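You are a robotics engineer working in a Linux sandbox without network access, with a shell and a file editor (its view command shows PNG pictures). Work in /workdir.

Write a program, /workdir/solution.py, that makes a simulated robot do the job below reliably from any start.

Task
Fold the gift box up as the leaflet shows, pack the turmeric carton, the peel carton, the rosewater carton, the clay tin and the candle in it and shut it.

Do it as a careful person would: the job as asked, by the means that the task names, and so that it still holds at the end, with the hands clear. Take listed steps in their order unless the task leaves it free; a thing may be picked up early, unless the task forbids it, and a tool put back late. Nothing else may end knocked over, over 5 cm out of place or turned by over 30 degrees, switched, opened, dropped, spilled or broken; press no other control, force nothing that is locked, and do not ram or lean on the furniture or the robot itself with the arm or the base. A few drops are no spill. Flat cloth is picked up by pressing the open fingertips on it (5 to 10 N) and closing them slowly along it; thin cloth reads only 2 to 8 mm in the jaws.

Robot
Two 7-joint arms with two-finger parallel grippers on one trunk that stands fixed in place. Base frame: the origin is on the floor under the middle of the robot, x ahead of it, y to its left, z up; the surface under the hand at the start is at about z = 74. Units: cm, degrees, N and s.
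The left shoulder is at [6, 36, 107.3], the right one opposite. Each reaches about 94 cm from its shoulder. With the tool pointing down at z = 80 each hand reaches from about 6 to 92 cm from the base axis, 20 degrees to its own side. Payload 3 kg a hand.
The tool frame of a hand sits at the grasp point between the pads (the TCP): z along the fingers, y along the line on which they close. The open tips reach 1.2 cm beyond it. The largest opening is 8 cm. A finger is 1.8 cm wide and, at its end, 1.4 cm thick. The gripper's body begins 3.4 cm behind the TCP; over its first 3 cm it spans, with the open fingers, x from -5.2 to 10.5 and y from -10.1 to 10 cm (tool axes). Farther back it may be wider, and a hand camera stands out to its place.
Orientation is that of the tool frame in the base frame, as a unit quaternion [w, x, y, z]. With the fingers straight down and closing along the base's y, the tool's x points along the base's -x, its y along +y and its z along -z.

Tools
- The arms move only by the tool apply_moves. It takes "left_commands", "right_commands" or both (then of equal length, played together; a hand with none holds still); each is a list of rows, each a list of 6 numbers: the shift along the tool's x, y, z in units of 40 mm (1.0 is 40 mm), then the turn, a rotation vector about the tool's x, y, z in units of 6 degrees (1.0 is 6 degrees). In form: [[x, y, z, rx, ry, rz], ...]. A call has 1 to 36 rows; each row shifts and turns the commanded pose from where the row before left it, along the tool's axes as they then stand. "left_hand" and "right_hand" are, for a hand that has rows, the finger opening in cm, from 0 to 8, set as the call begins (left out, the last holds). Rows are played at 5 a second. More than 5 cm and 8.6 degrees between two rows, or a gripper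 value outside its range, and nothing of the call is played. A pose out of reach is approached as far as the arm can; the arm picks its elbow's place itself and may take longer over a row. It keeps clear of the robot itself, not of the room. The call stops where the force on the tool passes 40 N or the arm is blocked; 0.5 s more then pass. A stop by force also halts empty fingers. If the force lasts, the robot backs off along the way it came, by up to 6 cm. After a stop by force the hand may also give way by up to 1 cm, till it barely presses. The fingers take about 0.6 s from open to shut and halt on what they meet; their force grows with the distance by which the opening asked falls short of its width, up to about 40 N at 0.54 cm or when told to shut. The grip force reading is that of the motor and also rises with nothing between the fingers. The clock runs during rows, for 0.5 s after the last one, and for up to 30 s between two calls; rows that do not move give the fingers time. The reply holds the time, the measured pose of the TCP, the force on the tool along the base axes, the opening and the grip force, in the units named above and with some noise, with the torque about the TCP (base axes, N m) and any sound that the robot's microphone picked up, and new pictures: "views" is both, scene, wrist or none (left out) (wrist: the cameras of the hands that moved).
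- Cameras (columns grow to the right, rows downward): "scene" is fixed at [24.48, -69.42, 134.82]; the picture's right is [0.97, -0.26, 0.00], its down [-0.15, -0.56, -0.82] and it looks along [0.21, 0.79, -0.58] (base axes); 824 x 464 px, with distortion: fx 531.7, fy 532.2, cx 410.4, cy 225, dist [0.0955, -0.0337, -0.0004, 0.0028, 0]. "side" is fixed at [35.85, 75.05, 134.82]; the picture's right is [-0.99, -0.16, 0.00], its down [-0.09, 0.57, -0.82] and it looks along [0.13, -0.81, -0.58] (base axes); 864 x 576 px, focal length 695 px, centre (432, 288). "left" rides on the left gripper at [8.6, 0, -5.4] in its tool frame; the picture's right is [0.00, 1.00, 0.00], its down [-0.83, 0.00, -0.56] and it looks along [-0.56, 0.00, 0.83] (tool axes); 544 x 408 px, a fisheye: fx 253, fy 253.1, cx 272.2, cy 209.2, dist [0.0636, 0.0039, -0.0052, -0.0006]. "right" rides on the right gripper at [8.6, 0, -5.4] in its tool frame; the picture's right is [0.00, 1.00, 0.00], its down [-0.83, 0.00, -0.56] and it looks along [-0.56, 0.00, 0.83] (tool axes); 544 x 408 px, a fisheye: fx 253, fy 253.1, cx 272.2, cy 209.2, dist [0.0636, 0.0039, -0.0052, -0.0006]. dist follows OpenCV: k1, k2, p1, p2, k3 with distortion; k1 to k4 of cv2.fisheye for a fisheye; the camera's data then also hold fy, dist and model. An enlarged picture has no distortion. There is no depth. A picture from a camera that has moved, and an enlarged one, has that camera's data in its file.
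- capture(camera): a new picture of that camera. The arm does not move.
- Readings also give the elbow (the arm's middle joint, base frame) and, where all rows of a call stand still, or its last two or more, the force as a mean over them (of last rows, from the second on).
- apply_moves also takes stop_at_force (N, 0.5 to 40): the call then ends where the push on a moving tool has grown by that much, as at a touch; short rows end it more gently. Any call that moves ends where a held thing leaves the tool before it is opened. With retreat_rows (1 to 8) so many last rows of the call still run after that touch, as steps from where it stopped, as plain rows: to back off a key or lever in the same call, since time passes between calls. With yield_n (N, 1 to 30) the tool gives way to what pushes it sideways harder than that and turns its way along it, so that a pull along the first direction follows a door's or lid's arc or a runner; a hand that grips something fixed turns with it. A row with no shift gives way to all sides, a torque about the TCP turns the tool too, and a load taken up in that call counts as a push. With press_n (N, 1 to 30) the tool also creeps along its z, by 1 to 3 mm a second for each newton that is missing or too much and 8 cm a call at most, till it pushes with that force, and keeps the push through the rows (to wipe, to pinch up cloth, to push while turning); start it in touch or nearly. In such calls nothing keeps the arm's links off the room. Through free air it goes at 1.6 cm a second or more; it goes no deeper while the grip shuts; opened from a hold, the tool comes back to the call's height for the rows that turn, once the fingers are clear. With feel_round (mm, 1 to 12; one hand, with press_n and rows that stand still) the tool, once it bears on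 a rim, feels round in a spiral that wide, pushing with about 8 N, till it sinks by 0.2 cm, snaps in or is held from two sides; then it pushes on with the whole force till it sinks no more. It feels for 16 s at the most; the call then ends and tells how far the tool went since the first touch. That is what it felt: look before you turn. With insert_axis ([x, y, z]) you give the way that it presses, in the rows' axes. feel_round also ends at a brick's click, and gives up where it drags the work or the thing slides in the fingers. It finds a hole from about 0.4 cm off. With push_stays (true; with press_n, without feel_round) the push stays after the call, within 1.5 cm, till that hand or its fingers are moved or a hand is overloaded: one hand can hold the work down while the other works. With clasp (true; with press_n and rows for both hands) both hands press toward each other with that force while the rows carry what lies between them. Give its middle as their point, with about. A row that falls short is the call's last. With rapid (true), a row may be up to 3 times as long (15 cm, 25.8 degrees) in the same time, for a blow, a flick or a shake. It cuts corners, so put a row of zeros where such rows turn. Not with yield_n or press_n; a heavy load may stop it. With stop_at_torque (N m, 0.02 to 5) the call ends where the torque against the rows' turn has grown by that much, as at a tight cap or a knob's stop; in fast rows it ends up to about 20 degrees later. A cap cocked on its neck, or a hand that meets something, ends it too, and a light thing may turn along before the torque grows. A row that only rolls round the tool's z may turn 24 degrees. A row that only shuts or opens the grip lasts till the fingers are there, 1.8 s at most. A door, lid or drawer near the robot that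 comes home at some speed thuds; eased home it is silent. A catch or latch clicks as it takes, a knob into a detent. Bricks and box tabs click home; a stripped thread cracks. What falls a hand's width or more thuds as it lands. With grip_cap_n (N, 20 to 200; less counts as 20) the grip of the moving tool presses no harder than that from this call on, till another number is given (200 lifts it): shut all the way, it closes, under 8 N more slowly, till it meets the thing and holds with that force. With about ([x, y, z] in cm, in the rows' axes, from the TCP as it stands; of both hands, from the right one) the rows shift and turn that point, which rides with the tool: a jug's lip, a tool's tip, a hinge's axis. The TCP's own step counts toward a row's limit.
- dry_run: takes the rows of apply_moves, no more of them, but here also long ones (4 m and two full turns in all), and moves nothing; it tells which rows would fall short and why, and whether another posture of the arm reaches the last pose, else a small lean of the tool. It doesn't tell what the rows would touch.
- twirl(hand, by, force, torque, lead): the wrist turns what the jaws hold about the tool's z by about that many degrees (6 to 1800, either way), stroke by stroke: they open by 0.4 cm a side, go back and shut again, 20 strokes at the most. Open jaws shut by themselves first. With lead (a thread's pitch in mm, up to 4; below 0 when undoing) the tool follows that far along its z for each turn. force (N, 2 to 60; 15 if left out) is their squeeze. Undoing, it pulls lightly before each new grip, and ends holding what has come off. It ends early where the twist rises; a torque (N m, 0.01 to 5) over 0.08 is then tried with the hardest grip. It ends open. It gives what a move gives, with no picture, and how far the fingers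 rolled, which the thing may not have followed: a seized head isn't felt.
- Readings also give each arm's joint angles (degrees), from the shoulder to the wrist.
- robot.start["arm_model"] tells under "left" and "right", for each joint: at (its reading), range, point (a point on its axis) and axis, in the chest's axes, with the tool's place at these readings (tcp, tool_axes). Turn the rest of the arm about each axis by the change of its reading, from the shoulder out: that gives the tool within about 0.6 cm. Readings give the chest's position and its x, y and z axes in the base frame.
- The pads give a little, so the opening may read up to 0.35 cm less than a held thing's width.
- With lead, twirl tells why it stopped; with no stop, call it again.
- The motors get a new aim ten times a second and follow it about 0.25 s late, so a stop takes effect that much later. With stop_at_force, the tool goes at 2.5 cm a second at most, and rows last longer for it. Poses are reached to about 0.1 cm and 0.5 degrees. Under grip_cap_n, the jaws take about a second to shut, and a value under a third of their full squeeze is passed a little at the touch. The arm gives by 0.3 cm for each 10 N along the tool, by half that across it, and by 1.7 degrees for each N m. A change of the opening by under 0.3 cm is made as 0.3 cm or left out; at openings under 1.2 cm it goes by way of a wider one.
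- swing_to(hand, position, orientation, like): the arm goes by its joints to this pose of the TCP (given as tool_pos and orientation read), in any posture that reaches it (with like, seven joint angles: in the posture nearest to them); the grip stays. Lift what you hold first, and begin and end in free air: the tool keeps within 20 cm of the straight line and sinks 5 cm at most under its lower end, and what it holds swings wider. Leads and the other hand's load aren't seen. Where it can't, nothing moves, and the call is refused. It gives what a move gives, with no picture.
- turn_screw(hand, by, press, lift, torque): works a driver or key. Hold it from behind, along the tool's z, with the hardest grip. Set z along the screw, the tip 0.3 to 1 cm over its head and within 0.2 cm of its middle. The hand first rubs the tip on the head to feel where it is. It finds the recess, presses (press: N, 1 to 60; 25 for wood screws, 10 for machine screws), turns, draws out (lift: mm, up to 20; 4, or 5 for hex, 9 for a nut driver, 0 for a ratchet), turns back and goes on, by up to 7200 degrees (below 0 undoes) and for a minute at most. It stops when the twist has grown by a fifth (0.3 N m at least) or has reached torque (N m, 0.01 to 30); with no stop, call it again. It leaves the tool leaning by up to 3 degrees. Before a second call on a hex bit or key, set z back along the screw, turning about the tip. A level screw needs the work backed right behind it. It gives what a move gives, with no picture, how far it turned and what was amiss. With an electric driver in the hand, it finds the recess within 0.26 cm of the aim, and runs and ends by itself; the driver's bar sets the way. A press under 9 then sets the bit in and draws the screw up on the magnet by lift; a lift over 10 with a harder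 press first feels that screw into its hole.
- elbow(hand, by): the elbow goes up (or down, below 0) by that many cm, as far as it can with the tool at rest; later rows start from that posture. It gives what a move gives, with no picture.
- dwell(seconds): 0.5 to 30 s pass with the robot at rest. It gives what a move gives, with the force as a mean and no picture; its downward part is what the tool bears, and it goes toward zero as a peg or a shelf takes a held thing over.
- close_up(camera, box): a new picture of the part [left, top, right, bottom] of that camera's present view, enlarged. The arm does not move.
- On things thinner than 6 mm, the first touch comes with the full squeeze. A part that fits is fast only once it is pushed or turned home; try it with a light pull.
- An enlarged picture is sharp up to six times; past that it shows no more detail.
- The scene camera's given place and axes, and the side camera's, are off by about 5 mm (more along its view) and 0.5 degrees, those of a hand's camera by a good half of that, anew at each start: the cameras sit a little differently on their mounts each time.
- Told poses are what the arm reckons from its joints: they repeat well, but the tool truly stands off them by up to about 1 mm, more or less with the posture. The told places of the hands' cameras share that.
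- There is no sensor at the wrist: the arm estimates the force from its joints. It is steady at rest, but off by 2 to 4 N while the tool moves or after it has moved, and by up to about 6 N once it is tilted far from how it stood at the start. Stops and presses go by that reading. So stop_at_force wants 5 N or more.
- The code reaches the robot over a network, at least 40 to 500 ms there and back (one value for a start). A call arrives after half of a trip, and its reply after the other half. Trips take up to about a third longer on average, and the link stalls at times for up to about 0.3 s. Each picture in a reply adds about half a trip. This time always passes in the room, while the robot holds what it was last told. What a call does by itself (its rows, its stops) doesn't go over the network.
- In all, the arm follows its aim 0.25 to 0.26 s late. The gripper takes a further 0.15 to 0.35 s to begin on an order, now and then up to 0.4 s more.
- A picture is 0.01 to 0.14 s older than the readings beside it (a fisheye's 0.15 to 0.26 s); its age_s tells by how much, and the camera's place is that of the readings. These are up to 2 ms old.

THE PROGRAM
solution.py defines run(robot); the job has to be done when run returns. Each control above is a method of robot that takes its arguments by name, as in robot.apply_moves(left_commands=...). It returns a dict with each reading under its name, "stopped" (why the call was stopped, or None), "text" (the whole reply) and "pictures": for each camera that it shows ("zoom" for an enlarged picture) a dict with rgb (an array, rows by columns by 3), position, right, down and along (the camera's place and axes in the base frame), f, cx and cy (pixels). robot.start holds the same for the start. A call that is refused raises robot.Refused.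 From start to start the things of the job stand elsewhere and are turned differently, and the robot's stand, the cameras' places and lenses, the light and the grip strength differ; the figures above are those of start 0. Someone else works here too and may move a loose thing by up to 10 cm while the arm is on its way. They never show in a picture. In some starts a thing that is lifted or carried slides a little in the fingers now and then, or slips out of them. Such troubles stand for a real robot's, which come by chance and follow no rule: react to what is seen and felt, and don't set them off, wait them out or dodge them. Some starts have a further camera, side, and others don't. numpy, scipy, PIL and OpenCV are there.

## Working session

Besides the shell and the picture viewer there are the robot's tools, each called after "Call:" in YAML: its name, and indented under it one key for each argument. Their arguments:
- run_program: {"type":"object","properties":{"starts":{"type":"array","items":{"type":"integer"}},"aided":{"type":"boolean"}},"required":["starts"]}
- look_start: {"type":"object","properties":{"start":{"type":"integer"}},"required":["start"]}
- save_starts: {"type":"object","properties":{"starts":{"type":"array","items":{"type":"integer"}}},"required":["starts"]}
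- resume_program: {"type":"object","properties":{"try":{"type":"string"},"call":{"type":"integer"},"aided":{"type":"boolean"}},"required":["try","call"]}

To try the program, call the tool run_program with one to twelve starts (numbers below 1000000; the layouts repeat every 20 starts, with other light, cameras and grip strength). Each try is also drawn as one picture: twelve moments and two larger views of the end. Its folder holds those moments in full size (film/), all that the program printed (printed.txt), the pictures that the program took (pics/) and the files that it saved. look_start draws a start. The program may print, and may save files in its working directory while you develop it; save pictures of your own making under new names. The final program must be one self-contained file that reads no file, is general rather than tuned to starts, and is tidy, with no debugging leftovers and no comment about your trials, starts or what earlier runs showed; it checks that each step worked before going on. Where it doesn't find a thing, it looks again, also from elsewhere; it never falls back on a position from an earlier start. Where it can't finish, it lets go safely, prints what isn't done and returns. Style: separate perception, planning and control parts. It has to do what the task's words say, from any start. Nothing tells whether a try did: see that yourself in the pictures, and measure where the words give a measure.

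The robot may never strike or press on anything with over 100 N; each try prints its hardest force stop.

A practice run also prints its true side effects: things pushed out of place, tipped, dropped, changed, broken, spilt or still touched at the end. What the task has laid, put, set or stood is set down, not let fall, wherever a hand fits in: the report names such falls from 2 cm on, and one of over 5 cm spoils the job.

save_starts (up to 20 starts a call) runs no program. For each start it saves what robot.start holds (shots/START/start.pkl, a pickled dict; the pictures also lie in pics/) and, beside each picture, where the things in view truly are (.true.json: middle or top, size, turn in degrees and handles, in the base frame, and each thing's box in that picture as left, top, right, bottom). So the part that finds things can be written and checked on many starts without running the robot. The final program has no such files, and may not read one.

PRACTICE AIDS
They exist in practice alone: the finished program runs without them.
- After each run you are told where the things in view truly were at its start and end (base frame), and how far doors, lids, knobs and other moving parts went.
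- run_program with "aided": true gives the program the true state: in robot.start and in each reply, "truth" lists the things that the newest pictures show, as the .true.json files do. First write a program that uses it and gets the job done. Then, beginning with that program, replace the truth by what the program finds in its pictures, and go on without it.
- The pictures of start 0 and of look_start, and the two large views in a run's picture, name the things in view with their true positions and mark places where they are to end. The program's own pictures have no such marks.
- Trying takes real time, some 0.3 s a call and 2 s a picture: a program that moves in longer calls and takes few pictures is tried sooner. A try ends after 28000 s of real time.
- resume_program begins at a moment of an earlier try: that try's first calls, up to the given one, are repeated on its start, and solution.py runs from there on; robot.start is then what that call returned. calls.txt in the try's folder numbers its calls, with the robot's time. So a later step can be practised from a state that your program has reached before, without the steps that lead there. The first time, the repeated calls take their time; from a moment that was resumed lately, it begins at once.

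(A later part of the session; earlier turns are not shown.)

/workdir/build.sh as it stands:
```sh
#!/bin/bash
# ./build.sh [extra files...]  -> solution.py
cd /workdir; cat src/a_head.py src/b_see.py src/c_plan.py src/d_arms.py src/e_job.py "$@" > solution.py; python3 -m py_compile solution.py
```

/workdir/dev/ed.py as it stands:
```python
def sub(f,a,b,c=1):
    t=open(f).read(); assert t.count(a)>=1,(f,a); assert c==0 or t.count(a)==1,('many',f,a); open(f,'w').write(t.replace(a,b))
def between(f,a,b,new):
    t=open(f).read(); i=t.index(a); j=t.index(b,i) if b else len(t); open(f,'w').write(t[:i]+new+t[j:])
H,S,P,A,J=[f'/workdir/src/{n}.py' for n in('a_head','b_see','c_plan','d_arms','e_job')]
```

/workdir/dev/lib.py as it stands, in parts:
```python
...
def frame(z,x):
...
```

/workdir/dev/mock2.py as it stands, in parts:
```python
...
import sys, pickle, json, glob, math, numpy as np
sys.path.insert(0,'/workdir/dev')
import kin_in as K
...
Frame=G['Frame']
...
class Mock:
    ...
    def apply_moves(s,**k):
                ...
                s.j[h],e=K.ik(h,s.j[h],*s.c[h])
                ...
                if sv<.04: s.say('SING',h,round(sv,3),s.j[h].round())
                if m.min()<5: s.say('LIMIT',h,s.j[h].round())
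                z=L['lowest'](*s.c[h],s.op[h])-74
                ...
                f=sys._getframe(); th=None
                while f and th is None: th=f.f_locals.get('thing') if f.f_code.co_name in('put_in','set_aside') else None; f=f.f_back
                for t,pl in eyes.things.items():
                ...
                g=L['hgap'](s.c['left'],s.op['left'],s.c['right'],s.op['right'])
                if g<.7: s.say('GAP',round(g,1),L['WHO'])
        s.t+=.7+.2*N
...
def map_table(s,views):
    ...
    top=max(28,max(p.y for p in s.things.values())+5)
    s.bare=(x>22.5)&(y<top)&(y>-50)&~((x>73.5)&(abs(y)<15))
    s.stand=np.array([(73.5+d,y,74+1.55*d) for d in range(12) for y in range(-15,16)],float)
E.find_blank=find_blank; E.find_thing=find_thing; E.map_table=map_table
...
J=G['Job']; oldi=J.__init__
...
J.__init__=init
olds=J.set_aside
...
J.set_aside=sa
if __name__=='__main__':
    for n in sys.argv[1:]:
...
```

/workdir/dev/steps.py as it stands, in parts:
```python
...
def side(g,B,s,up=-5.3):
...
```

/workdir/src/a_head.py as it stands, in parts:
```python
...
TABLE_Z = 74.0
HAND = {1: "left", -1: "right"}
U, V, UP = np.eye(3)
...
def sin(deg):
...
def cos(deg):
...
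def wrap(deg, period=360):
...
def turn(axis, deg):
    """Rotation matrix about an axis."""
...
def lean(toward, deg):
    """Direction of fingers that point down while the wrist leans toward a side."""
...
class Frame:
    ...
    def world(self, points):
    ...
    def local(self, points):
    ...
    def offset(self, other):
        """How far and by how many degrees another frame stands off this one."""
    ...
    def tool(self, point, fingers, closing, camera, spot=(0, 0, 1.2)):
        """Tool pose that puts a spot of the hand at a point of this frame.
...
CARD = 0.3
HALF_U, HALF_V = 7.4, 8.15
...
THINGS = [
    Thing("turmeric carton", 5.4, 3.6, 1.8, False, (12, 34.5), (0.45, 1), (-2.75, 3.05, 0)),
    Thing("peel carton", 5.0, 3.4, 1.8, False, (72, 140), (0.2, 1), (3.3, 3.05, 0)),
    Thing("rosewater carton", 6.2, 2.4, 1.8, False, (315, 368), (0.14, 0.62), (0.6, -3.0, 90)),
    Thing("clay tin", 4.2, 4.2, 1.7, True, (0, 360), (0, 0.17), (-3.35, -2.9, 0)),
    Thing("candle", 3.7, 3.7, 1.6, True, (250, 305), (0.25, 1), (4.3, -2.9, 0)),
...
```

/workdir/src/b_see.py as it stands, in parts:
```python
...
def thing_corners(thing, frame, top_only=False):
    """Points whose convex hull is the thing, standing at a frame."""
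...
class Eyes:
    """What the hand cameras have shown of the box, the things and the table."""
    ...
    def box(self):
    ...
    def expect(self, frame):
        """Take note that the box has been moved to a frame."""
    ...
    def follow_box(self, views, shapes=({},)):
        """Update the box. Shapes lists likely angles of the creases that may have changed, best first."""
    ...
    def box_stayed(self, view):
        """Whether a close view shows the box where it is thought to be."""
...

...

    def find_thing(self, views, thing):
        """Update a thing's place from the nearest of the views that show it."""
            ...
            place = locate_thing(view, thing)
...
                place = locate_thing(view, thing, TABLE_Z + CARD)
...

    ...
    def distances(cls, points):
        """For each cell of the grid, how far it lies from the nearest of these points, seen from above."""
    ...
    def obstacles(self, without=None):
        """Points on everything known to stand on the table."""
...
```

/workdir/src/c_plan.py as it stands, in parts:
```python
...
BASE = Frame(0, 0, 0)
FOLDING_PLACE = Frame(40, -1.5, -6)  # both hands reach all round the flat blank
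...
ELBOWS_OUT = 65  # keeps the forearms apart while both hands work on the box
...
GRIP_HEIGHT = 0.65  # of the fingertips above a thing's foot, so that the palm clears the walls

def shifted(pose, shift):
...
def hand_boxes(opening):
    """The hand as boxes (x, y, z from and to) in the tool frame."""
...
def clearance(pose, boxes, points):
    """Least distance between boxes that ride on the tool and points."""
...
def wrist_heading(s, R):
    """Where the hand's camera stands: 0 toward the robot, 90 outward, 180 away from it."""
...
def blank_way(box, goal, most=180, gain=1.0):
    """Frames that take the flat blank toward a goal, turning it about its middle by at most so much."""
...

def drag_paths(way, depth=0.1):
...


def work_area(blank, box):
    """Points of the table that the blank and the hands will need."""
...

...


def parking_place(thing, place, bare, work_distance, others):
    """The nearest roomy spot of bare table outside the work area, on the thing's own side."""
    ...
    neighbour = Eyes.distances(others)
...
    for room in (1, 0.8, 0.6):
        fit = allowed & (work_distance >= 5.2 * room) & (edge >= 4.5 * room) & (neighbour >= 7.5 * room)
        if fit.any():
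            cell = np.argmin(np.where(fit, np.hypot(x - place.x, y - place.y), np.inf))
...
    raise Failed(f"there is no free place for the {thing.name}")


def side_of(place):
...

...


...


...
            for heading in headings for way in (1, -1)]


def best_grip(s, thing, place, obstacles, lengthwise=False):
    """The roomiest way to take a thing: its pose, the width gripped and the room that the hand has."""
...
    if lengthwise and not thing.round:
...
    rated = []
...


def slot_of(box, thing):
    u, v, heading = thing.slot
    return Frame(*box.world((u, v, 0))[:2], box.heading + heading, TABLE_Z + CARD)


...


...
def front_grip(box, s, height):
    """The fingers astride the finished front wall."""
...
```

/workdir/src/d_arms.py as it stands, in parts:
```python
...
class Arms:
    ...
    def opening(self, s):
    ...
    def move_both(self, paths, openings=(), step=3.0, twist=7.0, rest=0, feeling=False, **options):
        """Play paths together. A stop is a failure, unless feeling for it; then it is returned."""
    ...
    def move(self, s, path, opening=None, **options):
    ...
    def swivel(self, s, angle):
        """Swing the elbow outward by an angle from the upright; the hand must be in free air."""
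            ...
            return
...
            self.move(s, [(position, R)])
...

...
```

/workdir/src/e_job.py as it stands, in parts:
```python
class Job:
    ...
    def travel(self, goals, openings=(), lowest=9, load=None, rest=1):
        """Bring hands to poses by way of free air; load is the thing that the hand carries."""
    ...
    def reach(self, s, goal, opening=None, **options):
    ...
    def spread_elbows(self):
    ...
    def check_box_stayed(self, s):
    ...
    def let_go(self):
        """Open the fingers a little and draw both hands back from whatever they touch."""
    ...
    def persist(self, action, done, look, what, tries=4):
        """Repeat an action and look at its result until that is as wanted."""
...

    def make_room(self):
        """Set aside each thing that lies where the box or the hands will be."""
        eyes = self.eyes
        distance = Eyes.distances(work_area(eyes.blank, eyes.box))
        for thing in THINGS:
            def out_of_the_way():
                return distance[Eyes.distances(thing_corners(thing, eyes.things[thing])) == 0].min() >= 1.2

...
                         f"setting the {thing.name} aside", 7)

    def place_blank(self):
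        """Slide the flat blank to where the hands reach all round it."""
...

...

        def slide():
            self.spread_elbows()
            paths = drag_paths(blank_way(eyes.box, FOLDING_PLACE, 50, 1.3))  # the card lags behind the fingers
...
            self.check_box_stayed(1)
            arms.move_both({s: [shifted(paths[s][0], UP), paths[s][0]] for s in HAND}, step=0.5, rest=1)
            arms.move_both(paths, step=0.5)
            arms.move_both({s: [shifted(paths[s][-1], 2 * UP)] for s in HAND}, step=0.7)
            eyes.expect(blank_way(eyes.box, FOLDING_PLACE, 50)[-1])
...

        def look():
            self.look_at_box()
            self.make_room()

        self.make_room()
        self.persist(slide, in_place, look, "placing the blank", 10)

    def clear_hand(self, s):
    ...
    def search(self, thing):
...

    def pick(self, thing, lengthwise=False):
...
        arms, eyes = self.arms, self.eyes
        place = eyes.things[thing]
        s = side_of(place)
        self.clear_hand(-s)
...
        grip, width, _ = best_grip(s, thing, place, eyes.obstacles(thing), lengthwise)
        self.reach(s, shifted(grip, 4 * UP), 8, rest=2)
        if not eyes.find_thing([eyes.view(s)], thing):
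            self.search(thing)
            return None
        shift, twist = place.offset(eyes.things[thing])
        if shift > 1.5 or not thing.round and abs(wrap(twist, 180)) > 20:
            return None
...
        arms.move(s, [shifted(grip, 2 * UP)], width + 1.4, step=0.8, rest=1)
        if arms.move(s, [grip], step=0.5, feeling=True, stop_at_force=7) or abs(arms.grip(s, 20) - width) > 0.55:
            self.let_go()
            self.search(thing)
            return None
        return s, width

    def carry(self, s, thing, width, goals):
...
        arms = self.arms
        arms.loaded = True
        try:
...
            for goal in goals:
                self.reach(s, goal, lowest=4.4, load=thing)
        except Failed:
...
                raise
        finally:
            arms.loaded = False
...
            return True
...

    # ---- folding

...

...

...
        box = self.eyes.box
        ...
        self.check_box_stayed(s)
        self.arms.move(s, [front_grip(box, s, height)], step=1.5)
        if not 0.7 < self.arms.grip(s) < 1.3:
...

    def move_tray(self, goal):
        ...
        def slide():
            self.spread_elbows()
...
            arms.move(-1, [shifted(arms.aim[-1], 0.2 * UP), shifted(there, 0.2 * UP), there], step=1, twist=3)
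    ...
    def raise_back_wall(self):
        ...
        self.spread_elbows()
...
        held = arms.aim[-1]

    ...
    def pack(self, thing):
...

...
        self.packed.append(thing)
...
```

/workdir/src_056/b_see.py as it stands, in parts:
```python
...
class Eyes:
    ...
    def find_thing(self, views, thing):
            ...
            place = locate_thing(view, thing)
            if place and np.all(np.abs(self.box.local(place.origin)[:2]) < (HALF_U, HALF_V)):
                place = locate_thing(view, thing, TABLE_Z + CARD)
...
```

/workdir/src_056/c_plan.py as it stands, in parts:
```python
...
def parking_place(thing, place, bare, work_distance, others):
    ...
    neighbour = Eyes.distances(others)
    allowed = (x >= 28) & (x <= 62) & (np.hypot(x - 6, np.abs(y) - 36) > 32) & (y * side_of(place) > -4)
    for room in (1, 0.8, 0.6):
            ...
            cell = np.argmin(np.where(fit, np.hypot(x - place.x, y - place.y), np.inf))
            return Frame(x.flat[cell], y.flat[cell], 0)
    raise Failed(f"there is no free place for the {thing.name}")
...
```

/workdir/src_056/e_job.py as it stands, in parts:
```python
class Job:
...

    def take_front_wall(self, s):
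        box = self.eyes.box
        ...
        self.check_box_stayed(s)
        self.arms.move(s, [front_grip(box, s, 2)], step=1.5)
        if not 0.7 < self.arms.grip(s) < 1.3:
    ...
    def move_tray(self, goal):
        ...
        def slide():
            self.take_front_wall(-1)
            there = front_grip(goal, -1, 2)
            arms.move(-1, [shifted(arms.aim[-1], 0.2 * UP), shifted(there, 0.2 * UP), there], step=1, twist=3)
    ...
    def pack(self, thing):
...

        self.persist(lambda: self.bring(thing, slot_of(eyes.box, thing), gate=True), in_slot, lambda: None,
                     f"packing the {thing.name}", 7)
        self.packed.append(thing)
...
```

View /workdir/v/o.png

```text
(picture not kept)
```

```bash
cd /workdir && python3 - <<'E'
import sys; sys.path.insert(0,'/workdir/dev')
from ed import *
sub('/workdir/dev/mock2.py','(71+d,y,','(73.5+d,y,')
sub('/workdir/dev/mock2.py','(x>71)','(x>73.5)')
between(P,'def drag_paths(','def work_area(','''def drag_paths(way, depth=0.1):
    """The shut fingers of both hands press on the blank, 26 cm apart, and take it along a way."""
    heading = way[0].heading + wrap(way[-1].heading - way[0].heading) / 2
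    spots = {s: (4 - 3 * cos(heading) + math.copysign(13, s * sin(heading)), 0, CARD - depth) for s in HAND}
    return {s: [BASE.tool(BASE.local(frame.world(spots[s])), lean(s * V, 12), U, s * V) for frame in way] for s in HAND}


''')
sub(P,'''    allowed = (x >= 28) & (x <= 62) & (np.hypot(x - 6, np.abs(y) - 36) > 32) & (y * side_of(place) > -4)''',
'''    allowed = (x >= 28) & (x <= 62) & (shoulder_distance(x, y) > CRAMPED + 2) & (y * side_of(place) > -4)''')
sub(P,'return Frame(x.flat[cell], y.flat[cell], 0)','return Frame(x.flat[cell], y.flat[cell], place.heading)')
between(P,'def grip_poses(','def slot_of(','''def shoulder_distance(x, y):
    return np.hypot(x - 6, np.abs(y) - 36)


def cramped(place):
    """Whether a place is so near a shoulder that the arm reaches it only with the elbow out."""
    return shoulder_distance(place.x, place.y) < CRAMPED


def grip_poses(place, headings):
    """Poses that close the fingers across these headings of a frame, with the camera on either side."""
    return [place.tool((0, 0, GRIP_HEIGHT), -UP, turn(UP, heading) @ V, way * turn(UP, heading) @ U)
            for heading in headings for way in (1, -1)]


def best_grip(s, thing, place, obstacles, lengthwise=False):
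    """The roomiest way to take a thing: its pose, the width gripped and the room that the hand has."""
    choices = [(pose, thing.width) for pose in grip_poses(place, range(0, 180, 15) if thing.round else [0])]
    if lengthwise and not thing.round:
        choices += [(pose, thing.length) for pose in grip_poses(place, [90])]
    rated = []
    for pose, width in choices:
        twist = wrist_heading(s, pose[1]) - (110 if cramped(place) else 50)
        room = clearance(pose, hand_boxes(width + 1.4), obstacles)
        if -91 < twist < 150:
            rated.append((min(room, 1.5) - abs(twist) / 300 - 0.2 * (width - thing.width), pose, width, room))
    return max(rated, key=lambda entry: entry[0])[1:]


''')
sub(P,'''def slot_of(box, thing):
    u, v, heading = thing.slot
    return Frame(*box.world((u, v, 0))[:2], box.heading + heading, TABLE_Z + CARD)
''','''def slot_of(box, thing):
    u, v, heading = thing.slot
    return Frame(*box.world((u, v, 0))[:2], box.heading + heading, TABLE_Z + CARD)


def slot_grip(s, slot):
    """The hand's pose at a slot, with its camera away from the lid."""
    return min(grip_poses(slot, [0]), key=lambda pose: abs(wrist_heading(s, pose[1]) - 45))
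''')
sub(P,'GRIP_HEIGHT =','CRAMPED = 31  # distance from a shoulder\nGRIP_HEIGHT =')
sub(A,'''        if position[2] < TABLE_Z + 18:
            position = np.array([*position[:2], TABLE_Z + 20])''','''        if position[2] < TABLE_Z + 21:
            position = np.array([*position[:2], TABLE_Z + 23])''')

between(J,'    def make_room(','    def place_blank(','''    def make_room(self):
        """Set aside each thing that lies where the box or the hands will be."""
        eyes = self.eyes
        distance = Eyes.distances(work_area(eyes.blank, eyes.box))
        for thing in THINGS:
            def out_of_the_way():
                return distance[Eyes.distances(thing_corners(thing, eyes.things[thing])) == 0].min() >= 1.2

            self.persist(lambda: self.set_aside(thing), out_of_the_way, lambda: None,
                         f"setting the {thing.name} aside", 7)

''')
between(J,'            self.spread_elbows()\n            paths = drag_paths(','            eyes.expect(blank_way','''            self.spread_elbows()
            paths = drag_paths(blank_way(eyes.box, FOLDING_PLACE, 50, 1.3))  # the card lags behind the fingers
            self.travel({s: shifted(paths[s][0], 12 * s * V + 12 * UP) for s in HAND}, dict.fromkeys(HAND, 0))
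            self.travel({s: shifted(paths[s][0], 3 * UP) for s in HAND}, rest=2)
            self.check_box_stayed(1)
            arms.move_both({s: [shifted(paths[s][0], UP), paths[s][0]] for s in HAND}, step=0.5, rest=1)
            arms.move_both(paths, step=0.5)
            arms.move_both({s: [shifted(paths[s][-1], 2 * UP)] for s in HAND}, step=0.7)
''')
sub(J,'''            eyes.expect(blank_way(eyes.box, FOLDING_PLACE, 50)[-1])
''','''            eyes.expect(blank_way(eyes.box, FOLDING_PLACE, 50)[-1])
            self.travel({s: shifted(paths[s][-1], 12 * s * V + 12 * UP) for s in HAND})
''')
between(J,'    def pick(','    # ---- folding','''    def pick(self, thing, lengthwise=False):
        """Grip a thing where it lies. Returns the side and the width held, or None if it wasn't there."""
        arms, eyes = self.arms, self.eyes
        place = eyes.things[thing]
        s = side_of(place)
        self.clear_hand(-s)
        arms.swivel(s, ELBOWS_OUT if cramped(place) else 0)
        grip, width, _ = best_grip(s, thing, place, eyes.obstacles(thing), lengthwise)
        self.reach(s, shifted(grip, 4 * UP), 8, rest=2)
        if not eyes.find_thing([eyes.view(s)], thing):
            self.search(thing)
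            return None
        shift, twist = place.offset(eyes.things[thing])
        if shift > 1.5 or not thing.round and abs(wrap(twist, 180)) > 20:
            return None
        poses = grip_poses(eyes.things[thing], range(0, 180, 5) if thing.round else [0, 90])
        grip = max(poses, key=lambda pose: pose[1][:, 0] @ grip[1][:, 0])
        arms.move(s, [shifted(grip, 2 * UP)], width + 1.4, step=0.8, rest=1)
        if arms.move(s, [grip], step=0.5, feeling=True, stop_at_force=7) or abs(arms.grip(s, 20) - width) > 0.55:
            self.let_go()
            self.search(thing)
            return None
        return s, width

    def carry(self, s, thing, width, goals):
        """Carry the gripped thing through poses. Returns whether it is still held; if not, it is sought."""
        arms = self.arms
        arms.loaded = True
        try:
            if arms.aim[s][0][2] < TABLE_Z + 3:
                arms.move(s, [shifted(arms.aim[s], 2.6 * UP)], step=1)
            for goal in goals:
                self.reach(s, goal, lowest=4.4, load=thing)
        except Failed:
            if arms.opening(s) > width - 0.8:
                raise
        finally:
            arms.loaded = False
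        if arms.opening(s) > width - 0.8:
            return True
        self.eyes.things[thing] = Frame(*arms.aim[s][0][:2], 0)
        self.search(thing)
        return False

    def set_down(self, s, thing, width, grip, target):
        """Lower the gripped thing till it stands, let go of it and see where it lies."""
        arms, eyes = self.arms, self.eyes
        arms.move(s, [shifted(grip, -0.15 * UP)], step=0.4, rest=1, feeling=True, stop_at_force=6)
        pose = arms.aim[s]
        arms.move(s, [pose] * 4 + [shifted(pose, 2.5 * UP), shifted(pose, 6.5 * UP)], width + 0.6, step=1.3)
        eyes.things[thing] = target
        self.reach(s, shifted(grip, 9 * UP), 8, rest=2)
        if not eyes.find_thing([eyes.view(s)], thing):
            self.search(thing)

    def set_aside(self, thing):
        """One attempt to take a thing to a roomy spot outside the work area."""
        eyes = self.eyes
        others = np.vstack([thing_corners(*entry) for entry in eyes.things.items() if entry[0] != thing])
        distance = Eyes.distances(work_area(eyes.blank, eyes.box))
        target = parking_place(thing, eyes.things[thing], eyes.bare, distance, others)
        held = self.pick(thing, lengthwise=True)
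        if held:
            s, width = held
            grip = shifted(self.arms.aim[s], target.origin - eyes.things[thing].origin)
            if self.carry(s, thing, width, [shifted(grip, 2.6 * UP)]):
                self.set_down(s, thing, width, grip, target)

    def put_in(self, thing):
        """One attempt to take a thing to its slot; it stays low till it is beside the box."""
        eyes = self.eyes
        place = eyes.things[thing]
        if cramped(place) or best_grip(side_of(place), thing, place, eyes.obstacles(thing))[2] < 0.1:
            if not eyes.in_box(place):
                return self.set_aside(thing)
        held = self.pick(thing)
        if not held:
            return None
        s, width = held
        grip = slot_grip(s, slot_of(eyes.box, thing))
        beside = np.array([*eyes.box.world((-1, s * 19, 0))[:2], grip[0][2] + 2.6]), grip[1]
        if not self.carry(s, thing, width, [beside] if abs(eyes.box.local(place.origin)[1]) > 10 else []):
            return None
        view = eyes.view(-s)
        if not eyes.box_stayed(view):
            eyes.follow_box([view])
        slot = slot_of(eyes.box, thing)
        grip = slot_grip(s, slot)
        if self.carry(s, thing, width, [shifted(grip, 5.9 * UP)]):
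            self.set_down(s, thing, width, grip, slot)
        return None

''')
sub(J,'''        self.persist(lambda: self.bring(thing, slot_of(eyes.box, thing), gate=True), in_slot, lambda: None,
                     f"packing the {thing.name}", 7)''','''        self.persist(lambda: self.put_in(thing), in_slot, lambda: None, f"packing the {thing.name}", 8)''')
sub(S,'''            if place and np.all(np.abs(self.box.local(place.origin)[:2]) < (HALF_U, HALF_V)):''','''            if place and self.in_box(place):''')
sub(S,'''    def find_thing(self''','''    def in_box(self, place):
        return np.all(np.abs(self.box.local(place.origin)[:2]) < (HALF_U, HALF_V))

    def find_thing(self''')
sub(J,'''    def take_front_wall(self, s):''','''    def take_front_wall(self, s, height):''')
sub(J,'[front_grip(box, s, 2)], step=1.5)','[front_grip(box, s, height)], step=1.5)')
sub(J,'''            self.take_front_wall(-1)
            there = front_grip(goal, -1, 2)''','''            self.take_front_wall(-1, 2.7)
            there = front_grip(goal, -1, 2.7)''')
sub(J,'self.take_front_wall(-1)\n        held','self.take_front_wall(-1, 2)\n        held')
M='/workdir/dev/mock2.py'
sub(M,"if f.f_code.co_name in('bring',) else","if f.f_code.co_name in('put_in','set_aside') else")
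between(M,'olds=J.bring','if __name__','''olds=J.set_aside
def sa(s,thing):
    a=s.eyes.things[thing]; olds(s,thing); t=s.eyes.things[thing]
    print('    aside',thing.name,round(a.x),round(a.y),'->',round(t.x),round(t.y))
J.set_aside=sa
''')
sub(M,"if g<.9:","if g<.7:")
E
for n in $(seq 0 19); do python3 dev/mock2.py $n; done 2>&1 | grep -v "^The box" | cut -c1-170
```

```text
start 0
    LIMIT slide:1125<place_blank right [-86.  63.  93. 171. -82.  51.  -7.]
    LIMIT slide:1126<place_blank right [-86.  63.  93. 171. -82.  51.  -7.]
    LIMIT pick:1168<put_in<pack left [ 35.  -3. -22. 169.  -4.  13.  42.]
    LIMIT pick:1168<set_aside<put_in right [-98.  62.  95. 170. -79.  61. -39.]
    LIMIT pick:1177<set_aside<put_in right [-86.  56.  76. 170. -98.  54. -31.]
    LIMIT carry:1190<set_aside<put_in right [ -84.   56.   73.  170. -100.   54.  -30.]
    LIMIT carry:1192<set_aside<put_in right [ -84.   56.   73.  170. -100.   54.  -30.]
    aside clay tin 29 -25 -> 39 -33
    calls 270 pictures 66 time 760
start 1
    LIMIT slide:1125<place_blank left [-85.  64. 100. 170. -74.  56.  -7.]
    UNREACH slide:1125<place_blank left 1.9 [-88.  63.  94. 174. -83.  51.  -4.] [25.8 16.5 87.4]
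    UNREACH slide:1126<place_blank left 1.9 [-88.  64.  94. 174. -83.  52.  -4.] [25.8 16.5 87.4]
    LIMIT slide:1126<place_blank left [-88.  64.  94. 174. -83.  52.  -4.]
    aside peel carton 33 26 -> 37 24
    calls 273 pictures 66 time 765
start 2
    aside turmeric carton 32 10 -> 57 25
    SING pick:1168<set_aside<make_room left 0.038 [-26.   1.  50. 163.  -4.  16. -60.]
    LIMIT pick:1168<set_aside<make_room left [-18.  -4.  52. 169.  14.  14. -98.]
    SING pick:1177<set_aside<make_room left 0.035 [  0.   8.  22. 168. -34.   6. -70.]
    SING carry:1190<set_aside<make_room left 0.039 [  4.  11.  17. 166. -41.   5. -65.]
    SING carry:1192<set_aside<make_room left 0.039 [  4.  11.  17. 166. -41.   5. -65.]
    SING set_down:1209<set_aside<make_room left 0.04 [-20.   8.  30. 165. -26.   9. -90.]
    SING set_down:1211<set_aside<make_room left 0.039 [ -28.   -2.   47.  167.    5.   14. -112.]
    aside peel carton 33 20 -> 38 26
    aside clay tin 40 -24 -> 40 -34
    aside candle 52 -22 -> 55 -32
    aside peel carton 38 26 -> 38 27
    LIMIT slide:1125<place_blank left [-84.  64.  95. 170. -79.  53.  -5.]
    LIMIT slide:1126<place_blank left [-84.  62.  93. 173. -83.  51.  -3.]
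    calls 339 pictures 83 time 932
start 3
    aside turmeric carton 52 15 -> 62 20
    aside candle 56 -22 -> 55 -24
    calls 282 pictures 68 time 783
start 4
    aside turmeric carton 55 16 -> 60 20
    aside clay tin 56 -21 -> 55 -24
    LIMIT pick:1168<set_aside<make_room right [ 36.  -4.  -2. 171.  -1.  13.  -9.]
    LIMIT pick:1177<set_aside<make_room right [ 36.   7.  -1. 169.   2.   4. -11.]
    aside candle 32 -18 -> 36 -22
    calls 290 pictures 70 time 796
start 5
    aside rosewater carton 30 16 -> 61 25
    aside clay tin 50 -20 -> 47 -23
    aside candle 62 -22 -> 61 -26
    LIMIT slide:1132<place_blank left [-78.  44.  98. 171. -73.  34.  -0.]
    LIMIT views_from:1042<look_at_box<look left [-78.  44.  98. 171. -73.  34.  -0.]
    LIMIT pick:1168<put_in<pack left [ 44.  -3. -21. 169.  -5.  14. -66.]
    LIMIT pick:1177<put_in<pack left [ 38.   7. -10. 170.  19.   4. -93.]
    calls 293 pictures 70 time 810
start 6
    aside turmeric carton 29 17 -> 50 19
    aside peel carton 64 6 -> 62 20
    calls 284 pictures 68 time 791
start 7
    aside turmeric carton 45 10 -> 54 20
    aside rosewater carton 31 10 -> 35 19
    LIMIT slide:1132<place_blank left [-76.  40.  96. 170. -73.  30.  -1.]
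    LIMIT views_from:1042<look_at_box<look left [-85.  43. 100. 173. -71.  33.  -6.]
    calls 286 pictures 68 time 797
start 8
    aside peel carton 43 24 -> 59 25
    aside rosewater carton 52 16 -> 50 26
    aside clay tin 48 -29 -> 48 -34
    aside candle 39 -21 -> 39 -38
    aside rosewater carton 50 26 -> 50 27
    LIMIT slide:1132<place_blank right [-76.  82.  86. 170. -93.  69.   4.]
    LIMIT views_from:1042<look_at_box<look right [-83.  82.  88. 173. -91.  70.  -0.]
    LIMIT slide:1125<place_blank right [-96.  69.  98. 172. -75.  58. -16.]
    UNREACH slide:1125<place_blank right 0.9 [-98.  68.  96. 174. -79.  57. -15.] [ 28.8 -19.8  88.6]
    UNREACH slide:1126<place_blank right 4.4 [-100.   69.   93.  174.  -83.   58.  -13.] [ 26.9 -19.9  87.4]
    LIMIT slide:1126<place_blank right [-100.   69.   93.  174.  -83.   58.  -13.]
    LIMIT pick:1168<set_aside<put_in left [-89.  55.  88. 171. -86.  55. -35.]
    aside turmeric carton 29 23 -> 37 24
    SING pick:1168<put_in<pack right 0.038 [ 42.  -2. -48. 168.  -8.  14. -49.]
    SING carry:1192<put_in<pack right 0.038 [ 92.   6. -56. 159.  18.  18.  38.]
    calls 352 pictures 85 time 949
start 9
    aside rosewater carton 64 12 -> 62 20
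    aside clay tin 29 -19 -> 42 -23
    LIMIT slide:1132<place_blank left [-74.  64.  91. 169. -85.  53.   5.]
    LIMIT views_from:1042<look_at_box<look left [-74.  64.  91. 169. -85.  53.   5.]
    LIMIT pick:1168<set_aside<put_in left [-104.   60.   87.  171.  -88.   60.  -65.]
    aside turmeric carton 32 30 -> 38 27
    aside candle 34 -29 -> 38 -27
    calls 305 pictures 72 time 832
start 10
    aside clay tin 30 -17 -> 39 -31
    aside rosewater carton 32 24 -> 37 24
    calls 285 pictures 68 time 791
start 11
    aside clay tin 29 -12 -> 36 -22
    aside candle 52 -18 -> 52 -24
    calls 283 pictures 68 time 791
start 12
    aside peel carton 34 10 -> 43 24
    aside rosewater carton 52 17 -> 53 20
    LIMIT slide:1132<place_blank left [-81.  62.  92. 171. -83.  51.  -1.]
    LIMIT views_from:1042<look_at_box<look left [-81.  62.  92. 171. -83.  51.  -1.]
    aside turmeric carton 32 24 -> 62 25
    LIMIT pick:1168<set_aside<put_in right [-109.   72.   91.  169.  -86.   72.  -33.]
    aside candle 33 -39 -> 39 -39
    calls 304 pictures 72 time 833
start 13
    aside turmeric carton 36 18 -> 36 20
    LIMIT slide:1125<place_blank right [-92.  71.  95. 169. -78.  61. -14.]
    LIMIT slide:1126<place_blank right [-87.  68.  91. 172. -84.  57.  -7.]
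    aside turmeric carton 36 20 -> 37 24
    calls 284 pictures 68 time 789
start 14
    aside turmeric carton 65 15 -> 62 20
    THING push_over:1274<fold<fold_flap left peel carton 0.77
    LIMIT pick:1168<set_aside<put_in right [-93.  58.  91. 170. -82.  58. -27.]
    aside clay tin 30 -24 -> 36 -22
    calls 284 pictures 68 time 790
start 15
    aside rosewater carton 40 22 -> 39 29
    aside candle 58 -24 -> 60 -27
    LIMIT slide:1132<place_blank right [-77.  75.  87. 170. -91.  63.   3.]
    LIMIT views_from:1042<look_at_box<look right [-84.  76.  90. 173. -88.  64.  -1.]
    LIMIT slide:1125<place_blank right [-96.  69.  98. 172. -75.  59. -17.]
    UNREACH slide:1125<place_blank right 1.0 [-98.  68.  96. 174. -79.  57. -15.] [ 28.8 -20.1  88.6]
    UNREACH slide:1126<place_blank right 4.6 [-101.   70.   93.  174.  -83.   58.  -14.] [ 27.  -20.2  87.4]
    LIMIT slide:1126<place_blank right [-101.   70.   93.  174.  -83.   58.  -14.]
    LIMIT pick:1168<set_aside<put_in left [-100.   55.   91.  172.  -83.   55.  -24.]
    UNREACH pick:1168<set_aside<put_in left 0.4 [-103.   54.   89.  174.  -86.   54.  -24.] [29.7 27.7 83. ]
    LIMIT pick:1177<set_aside<put_in left [-92.  51.  76. 171. -97.  50. -17.]
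    LIMIT pick:1178<set_aside<put_in left [ -87.   52.   70.  169. -102.   49.  -15.]
    LIMIT carry:1190<set_aside<put_in left [ -88.   52.   70.  170. -101.   49.  -15.]
    LIMIT carry:1192<set_aside<put_in left [-97.  50.  82. 173. -92.  49. -20.]
    aside turmeric carton 30 28 -> 46 22
    aside clay tin 31 -30 -> 38 -27
    calls 327 pictures 81 time 904
start 16
    aside clay tin 42 -10 -> 42 -23
    aside candle 63 -19 -> 61 -26
    LIMIT slide:1125<place_blank left [-105.   75.   97.  171.  -76.   66.  -27.]
    UNREACH slide:1125<place_blank left 3.0 [-109.   74.   91.  174.  -83.   63.  -24.] [29.4 24.1 87.4]
    UNREACH slide:1126<place_blank left 2.9 [-109.   76.   91.  174.  -83.   65.  -24.] [29.4 24.1 87.4]
    LIMIT slide:1126<place_blank left [-109.   76.   91.  174.  -83.   65.  -24.]
    LIMIT pick:1168<set_aside<put_in left [-114.   73.   86.  169.  -91.   73. -126.]
    aside rosewater carton 33 36 -> 39 37
    calls 294 pictures 70 time 821
start 17
    LIMIT pick:1168<set_aside<make_room left [-73.  61.  86. 170. -88.  60. -41.]
    aside turmeric carton 26 17 -> 42 28
    aside clay tin 44 -16 -> 44 -23
    LIMIT slide:1125<place_blank left [-100.   72.   90.  169.  -82.   62.  -23.]
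    LIMIT slide:1126<place_blank left [-100.   72.   90.  169.  -82.   62.  -23.]
    LIMIT pick:1168<set_aside<put_in left [-105.   65.   86.  171.  -90.   64.  -17.]
    aside peel carton 32 30 -> 38 27
    calls 297 pictures 70 time 816
start 18
    LIMIT pick:1168<set_aside<put_in left [-97.  71.  86. 170. -90.  71. -99.]
    LIMIT pick:1177<set_aside<put_in left [ -95.   69.   75.  169. -101.   67. -105.]
    aside rosewater carton 31 28 -> 37 24
    SING clear_hand:1144<pick<put_in left 0.038 [-72.   9. 101. 149.  -8.  31. -64.]
    LIMIT carry:1190<set_aside<put_in right [ -97.   66.   73.  169. -102.   63.  -32.]
    LIMIT carry:1192<set_aside<put_in right [ -97.   66.   73.  169. -102.   63.  -32.]
    aside candle 31 -29 -> 38 -27
    calls 288 pictures 68 time 809
start 19
    aside peel carton 42 17 -> 43 19
    LIMIT pick:1168<set_aside<make_room left [ 19.  -3.  26. 169.   6.  14. -83.]
    aside rosewater carton 28 13 -> 34 18
    aside rosewater carton 34 18 -> 34 18
    aside rosewater carton 34 18 -> 34 18
    aside rosewater carton 34 18 -> 34 18
    aside rosewater carton 34 18 -> 34 18
    aside rosewater carton 34 18 -> 34 18
    aside rosewater carton 34 18 -> 34 18
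Stopped: setting the rosewater carton aside: it did not take. Not done: lay the blank ready; fold the sides up; fold the ears in; roll and lock the front wall; draw the b
    calls 82 pictures 24 time 165
```

```bash
cd /workdir && python3 - <<'E'
import sys; sys.path.insert(0,'/workdir/dev')
from ed import *
sub(P,'(4 - 3 * cos(heading) +','(4.5 - 2 * cos(heading) +')
sub(P,'''def work_area(''','''def drag_standby(s, pose):
    """Above a pose of the drag and on the hand's own side, so that the hands don't pass each other closely."""
    return shifted(pose, 7 * UP + s * V * max(0, 11 - s * pose[0][1]))


def work_area(''')
sub(J,'shifted(paths[s][0], 12 * s * V + 12 * UP)','drag_standby(s, paths[s][0])')
sub(J,'self.travel({s: shifted(paths[s][-1], 12 * s * V + 12 * UP) for s in HAND})','self.travel({s: drag_standby(s, paths[s][-1]) for s in HAND}, lowest=5)')
sub(J,'self.travel({s: shifted(paths[s][0], 3 * UP) for s in HAND}, rest=2)','self.travel({s: shifted(paths[s][0], 3 * UP) for s in HAND}, lowest=5, rest=2)')
sub(P,'''    for room in (1, 0.8, 0.6):
        fit = allowed & (work_distance >= 5.2 * room) & (edge >= 4.5 * room) & (neighbour >= 7.5 * room)''','''    radius = thing.width / 2 if thing.round else math.hypot(thing.length, thing.width) / 2
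    for room in (1, 0.8, 0.6):
        fit = allowed & (work_distance >= radius + 1.5 + room) & (edge >= 4.5 * room) & (neighbour >= 7.5 * room)''')
sub(J,'def make_room(self):','def make_room(self, margin):')
sub(J,'.min() >= 1.2','.min() > margin')
sub(J,'''            self.make_room()

        self.make_room()''','''            self.make_room(0)

        self.make_room(1)''')
between(P,'def cramped(','def grip_poses(','')
sub(P,'''def best_grip(s, thing, place, obstacles, lengthwise=False):
    """The roomiest way to take a thing: its pose, the width gripped and the room that the hand has."""''','''def best_grip(s, thing, place, obstacles, parking=False):
    """The roomiest way to take a thing: its pose, the width gripped and the room that the hand has.

    For parking, which is done with the elbow out, a carton may also be taken by its ends.
    """''')
sub(P,'if lengthwise and not','if parking and not')
sub(P,'(110 if cramped(place) else 50)','(110 if parking else 50)')
sub(J,'def pick(self, thing, lengthwise=False)','def pick(self, thing, parking=False)')
sub(J,'ELBOWS_OUT if cramped(place) else 0','ELBOWS_OUT + 10 if parking else 0')
sub(J,'eyes.obstacles(thing), lengthwise)','eyes.obstacles(thing), parking)')
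sub(J,'lengthwise=True','parking=True')
sub(J,'''        if cramped(place) or best_grip(side_of(place), thing, place, eyes.obstacles(thing))[2] < 0.1:
            if not eyes.in_box(place):
                return self.set_aside(thing)
''','''        room = best_grip(side_of(place), thing, place, eyes.obstacles(thing))[2]
        if not eyes.in_box(place) and (room < 0.1 or shoulder_distance(place.x, place.y) < CRAMPED):
            return self.set_aside(thing)
''')
sub(P,'CRAMPED = 31  # distance from a shoulder','CRAMPED = 31  # nearer than this to its shoulder, a hand reaches the table only with the elbow out')
sub('/workdir/dev/mock2.py',"if m.min()<5:","if m.min()<3:")
E
for n in $(seq 0 19); do python3 dev/mock2.py $n; done 2>&1 | grep -v "^The box" | grep -v "calls" | sed 's/ carton//; s/clay tin/tin/' | awk '/aside .*->/{printf " [%s %s,%s>%s,%s]", $2,$3,$4,$6,$7; next}{printf "\n%s",$0}' | cut -c1-190
```

```text
start 0
    LIMIT pick:1172<set_aside<put_in right [-97.  79.  87. 171. -91.  77. -37.]
    LIMIT pick:1181<set_aside<put_in right [ -92.   76.   73.  171. -104.   73.  -35.] [tin 29,-25>39,-33]
start 1 [peel 33,26>37,24]
start 2 [turmeric 32,10>57,26] [peel 33,20>38,27] [tin 40,-24>40,-33] [candle 52,-22>55,-31]
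start 3 [turmeric 52,15>62,20] [candle 56,-22>55,-23]
start 4 [turmeric 55,16>59,21] [tin 56,-21>56,-24] [candle 32,-18>36,-21]
start 5 [rosewater 30,16>61,25] [tin 50,-20>49,-23] [candle 62,-22>61,-25]
    LIMIT pick:1172<put_in<pack left [ 43.  -4. -23. 172.  -8.  13. -74.]
start 6 [turmeric 29,17>50,19] [peel 64,6>62,20]
start 7 [turmeric 45,10>54,21] [rosewater 31,10>35,20]
start 8 [peel 43,24>60,25] [rosewater 52,16>40,26] [tin 48,-29>48,-33] [candle 39,-21>39,-37]
    LIMIT pick:1172<set_aside<put_in left [-90.  71.  85. 171. -92.  70. -35.] [turmeric 29,23>50,22]
    SING pick:1172<put_in<pack right 0.039 [ 33.   8. -27. 166.  27.   8. -72.]
    SING carry:1196<put_in<pack right 0.039 [ 92.   6. -56. 159.  17.  18.  38.]
start 9 [rosewater 64,12>62,20] [tin 29,-19>41,-22] [turmeric 32,30>38,27] [candle 34,-29>38,-27]
start 10 [tin 30,-17>39,-31] [rosewater 32,24>37,24]
start 11 [tin 29,-12>36,-21] [candle 52,-18>52,-23]
start 12 [peel 34,10>43,24] [rosewater 52,17>53,20] [turmeric 32,24>62,25]
    LIMIT pick:1172<set_aside<put_in right [-120.   78.   85.  171.  -93.   77.  -58.] [candle 33,-39>39,-39]
start 13 [turmeric 36,18>36,20] [turmeric 36,20>37,24]
start 14 [turmeric 65,15>62,20]
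    THING push_over:1278<fold<fold_flap left peel 0.77
    LIMIT pick:1172<set_aside<put_in right [-91.  76.  84. 171. -94.  75. -24.] [tin 30,-24>36,-22]
start 15
Stopped: setting the rosewater aside: there is no free place for the rosewater carton. Not done: lay the blank ready; fold the sides up; fold the ears in; roll and lock the front wall; draw 
start 16 [tin 42,-10>42,-22] [candle 63,-19>61,-25] [rosewater 33,36>39,37]
start 17 [turmeric 26,17>42,28] [tin 44,-16>44,-22]
    LIMIT pick:1172<set_aside<put_in left [-106.   72.   84.  171.  -93.   72.  -17.] [peel 32,30>38,27]
start 18
    LIMIT pick:1172<set_aside<put_in left [-101.   76.   84.  171.  -94.   76. -109.] [rosewater 31,28>37,24]
    SING clear_hand:1148<pick<put_in left 0.038 [-72.   9. 101. 149.  -8.  31. -64.] [candle 31,-29>38,-27]
start 19 [peel 42,17>41,20] [rosewater 28,13>50,19] [candle 68,-19>62,-26]
```

```bash
cd /workdir && ./dv.sh 0 && tail -3 solution.py
```

```text
        print('calls',SPY.n,'time',SPY.calls[-1][4].get('time_s'))
        _pk.dump(CKPT,open('ckpt.pkl','wb')); _pk.dump(SPY.calls,open('calls.pkl','wb')); _pk.dump(SPY.pics,open('pics.pkl','wb'))
STOP_AFTER=0
```

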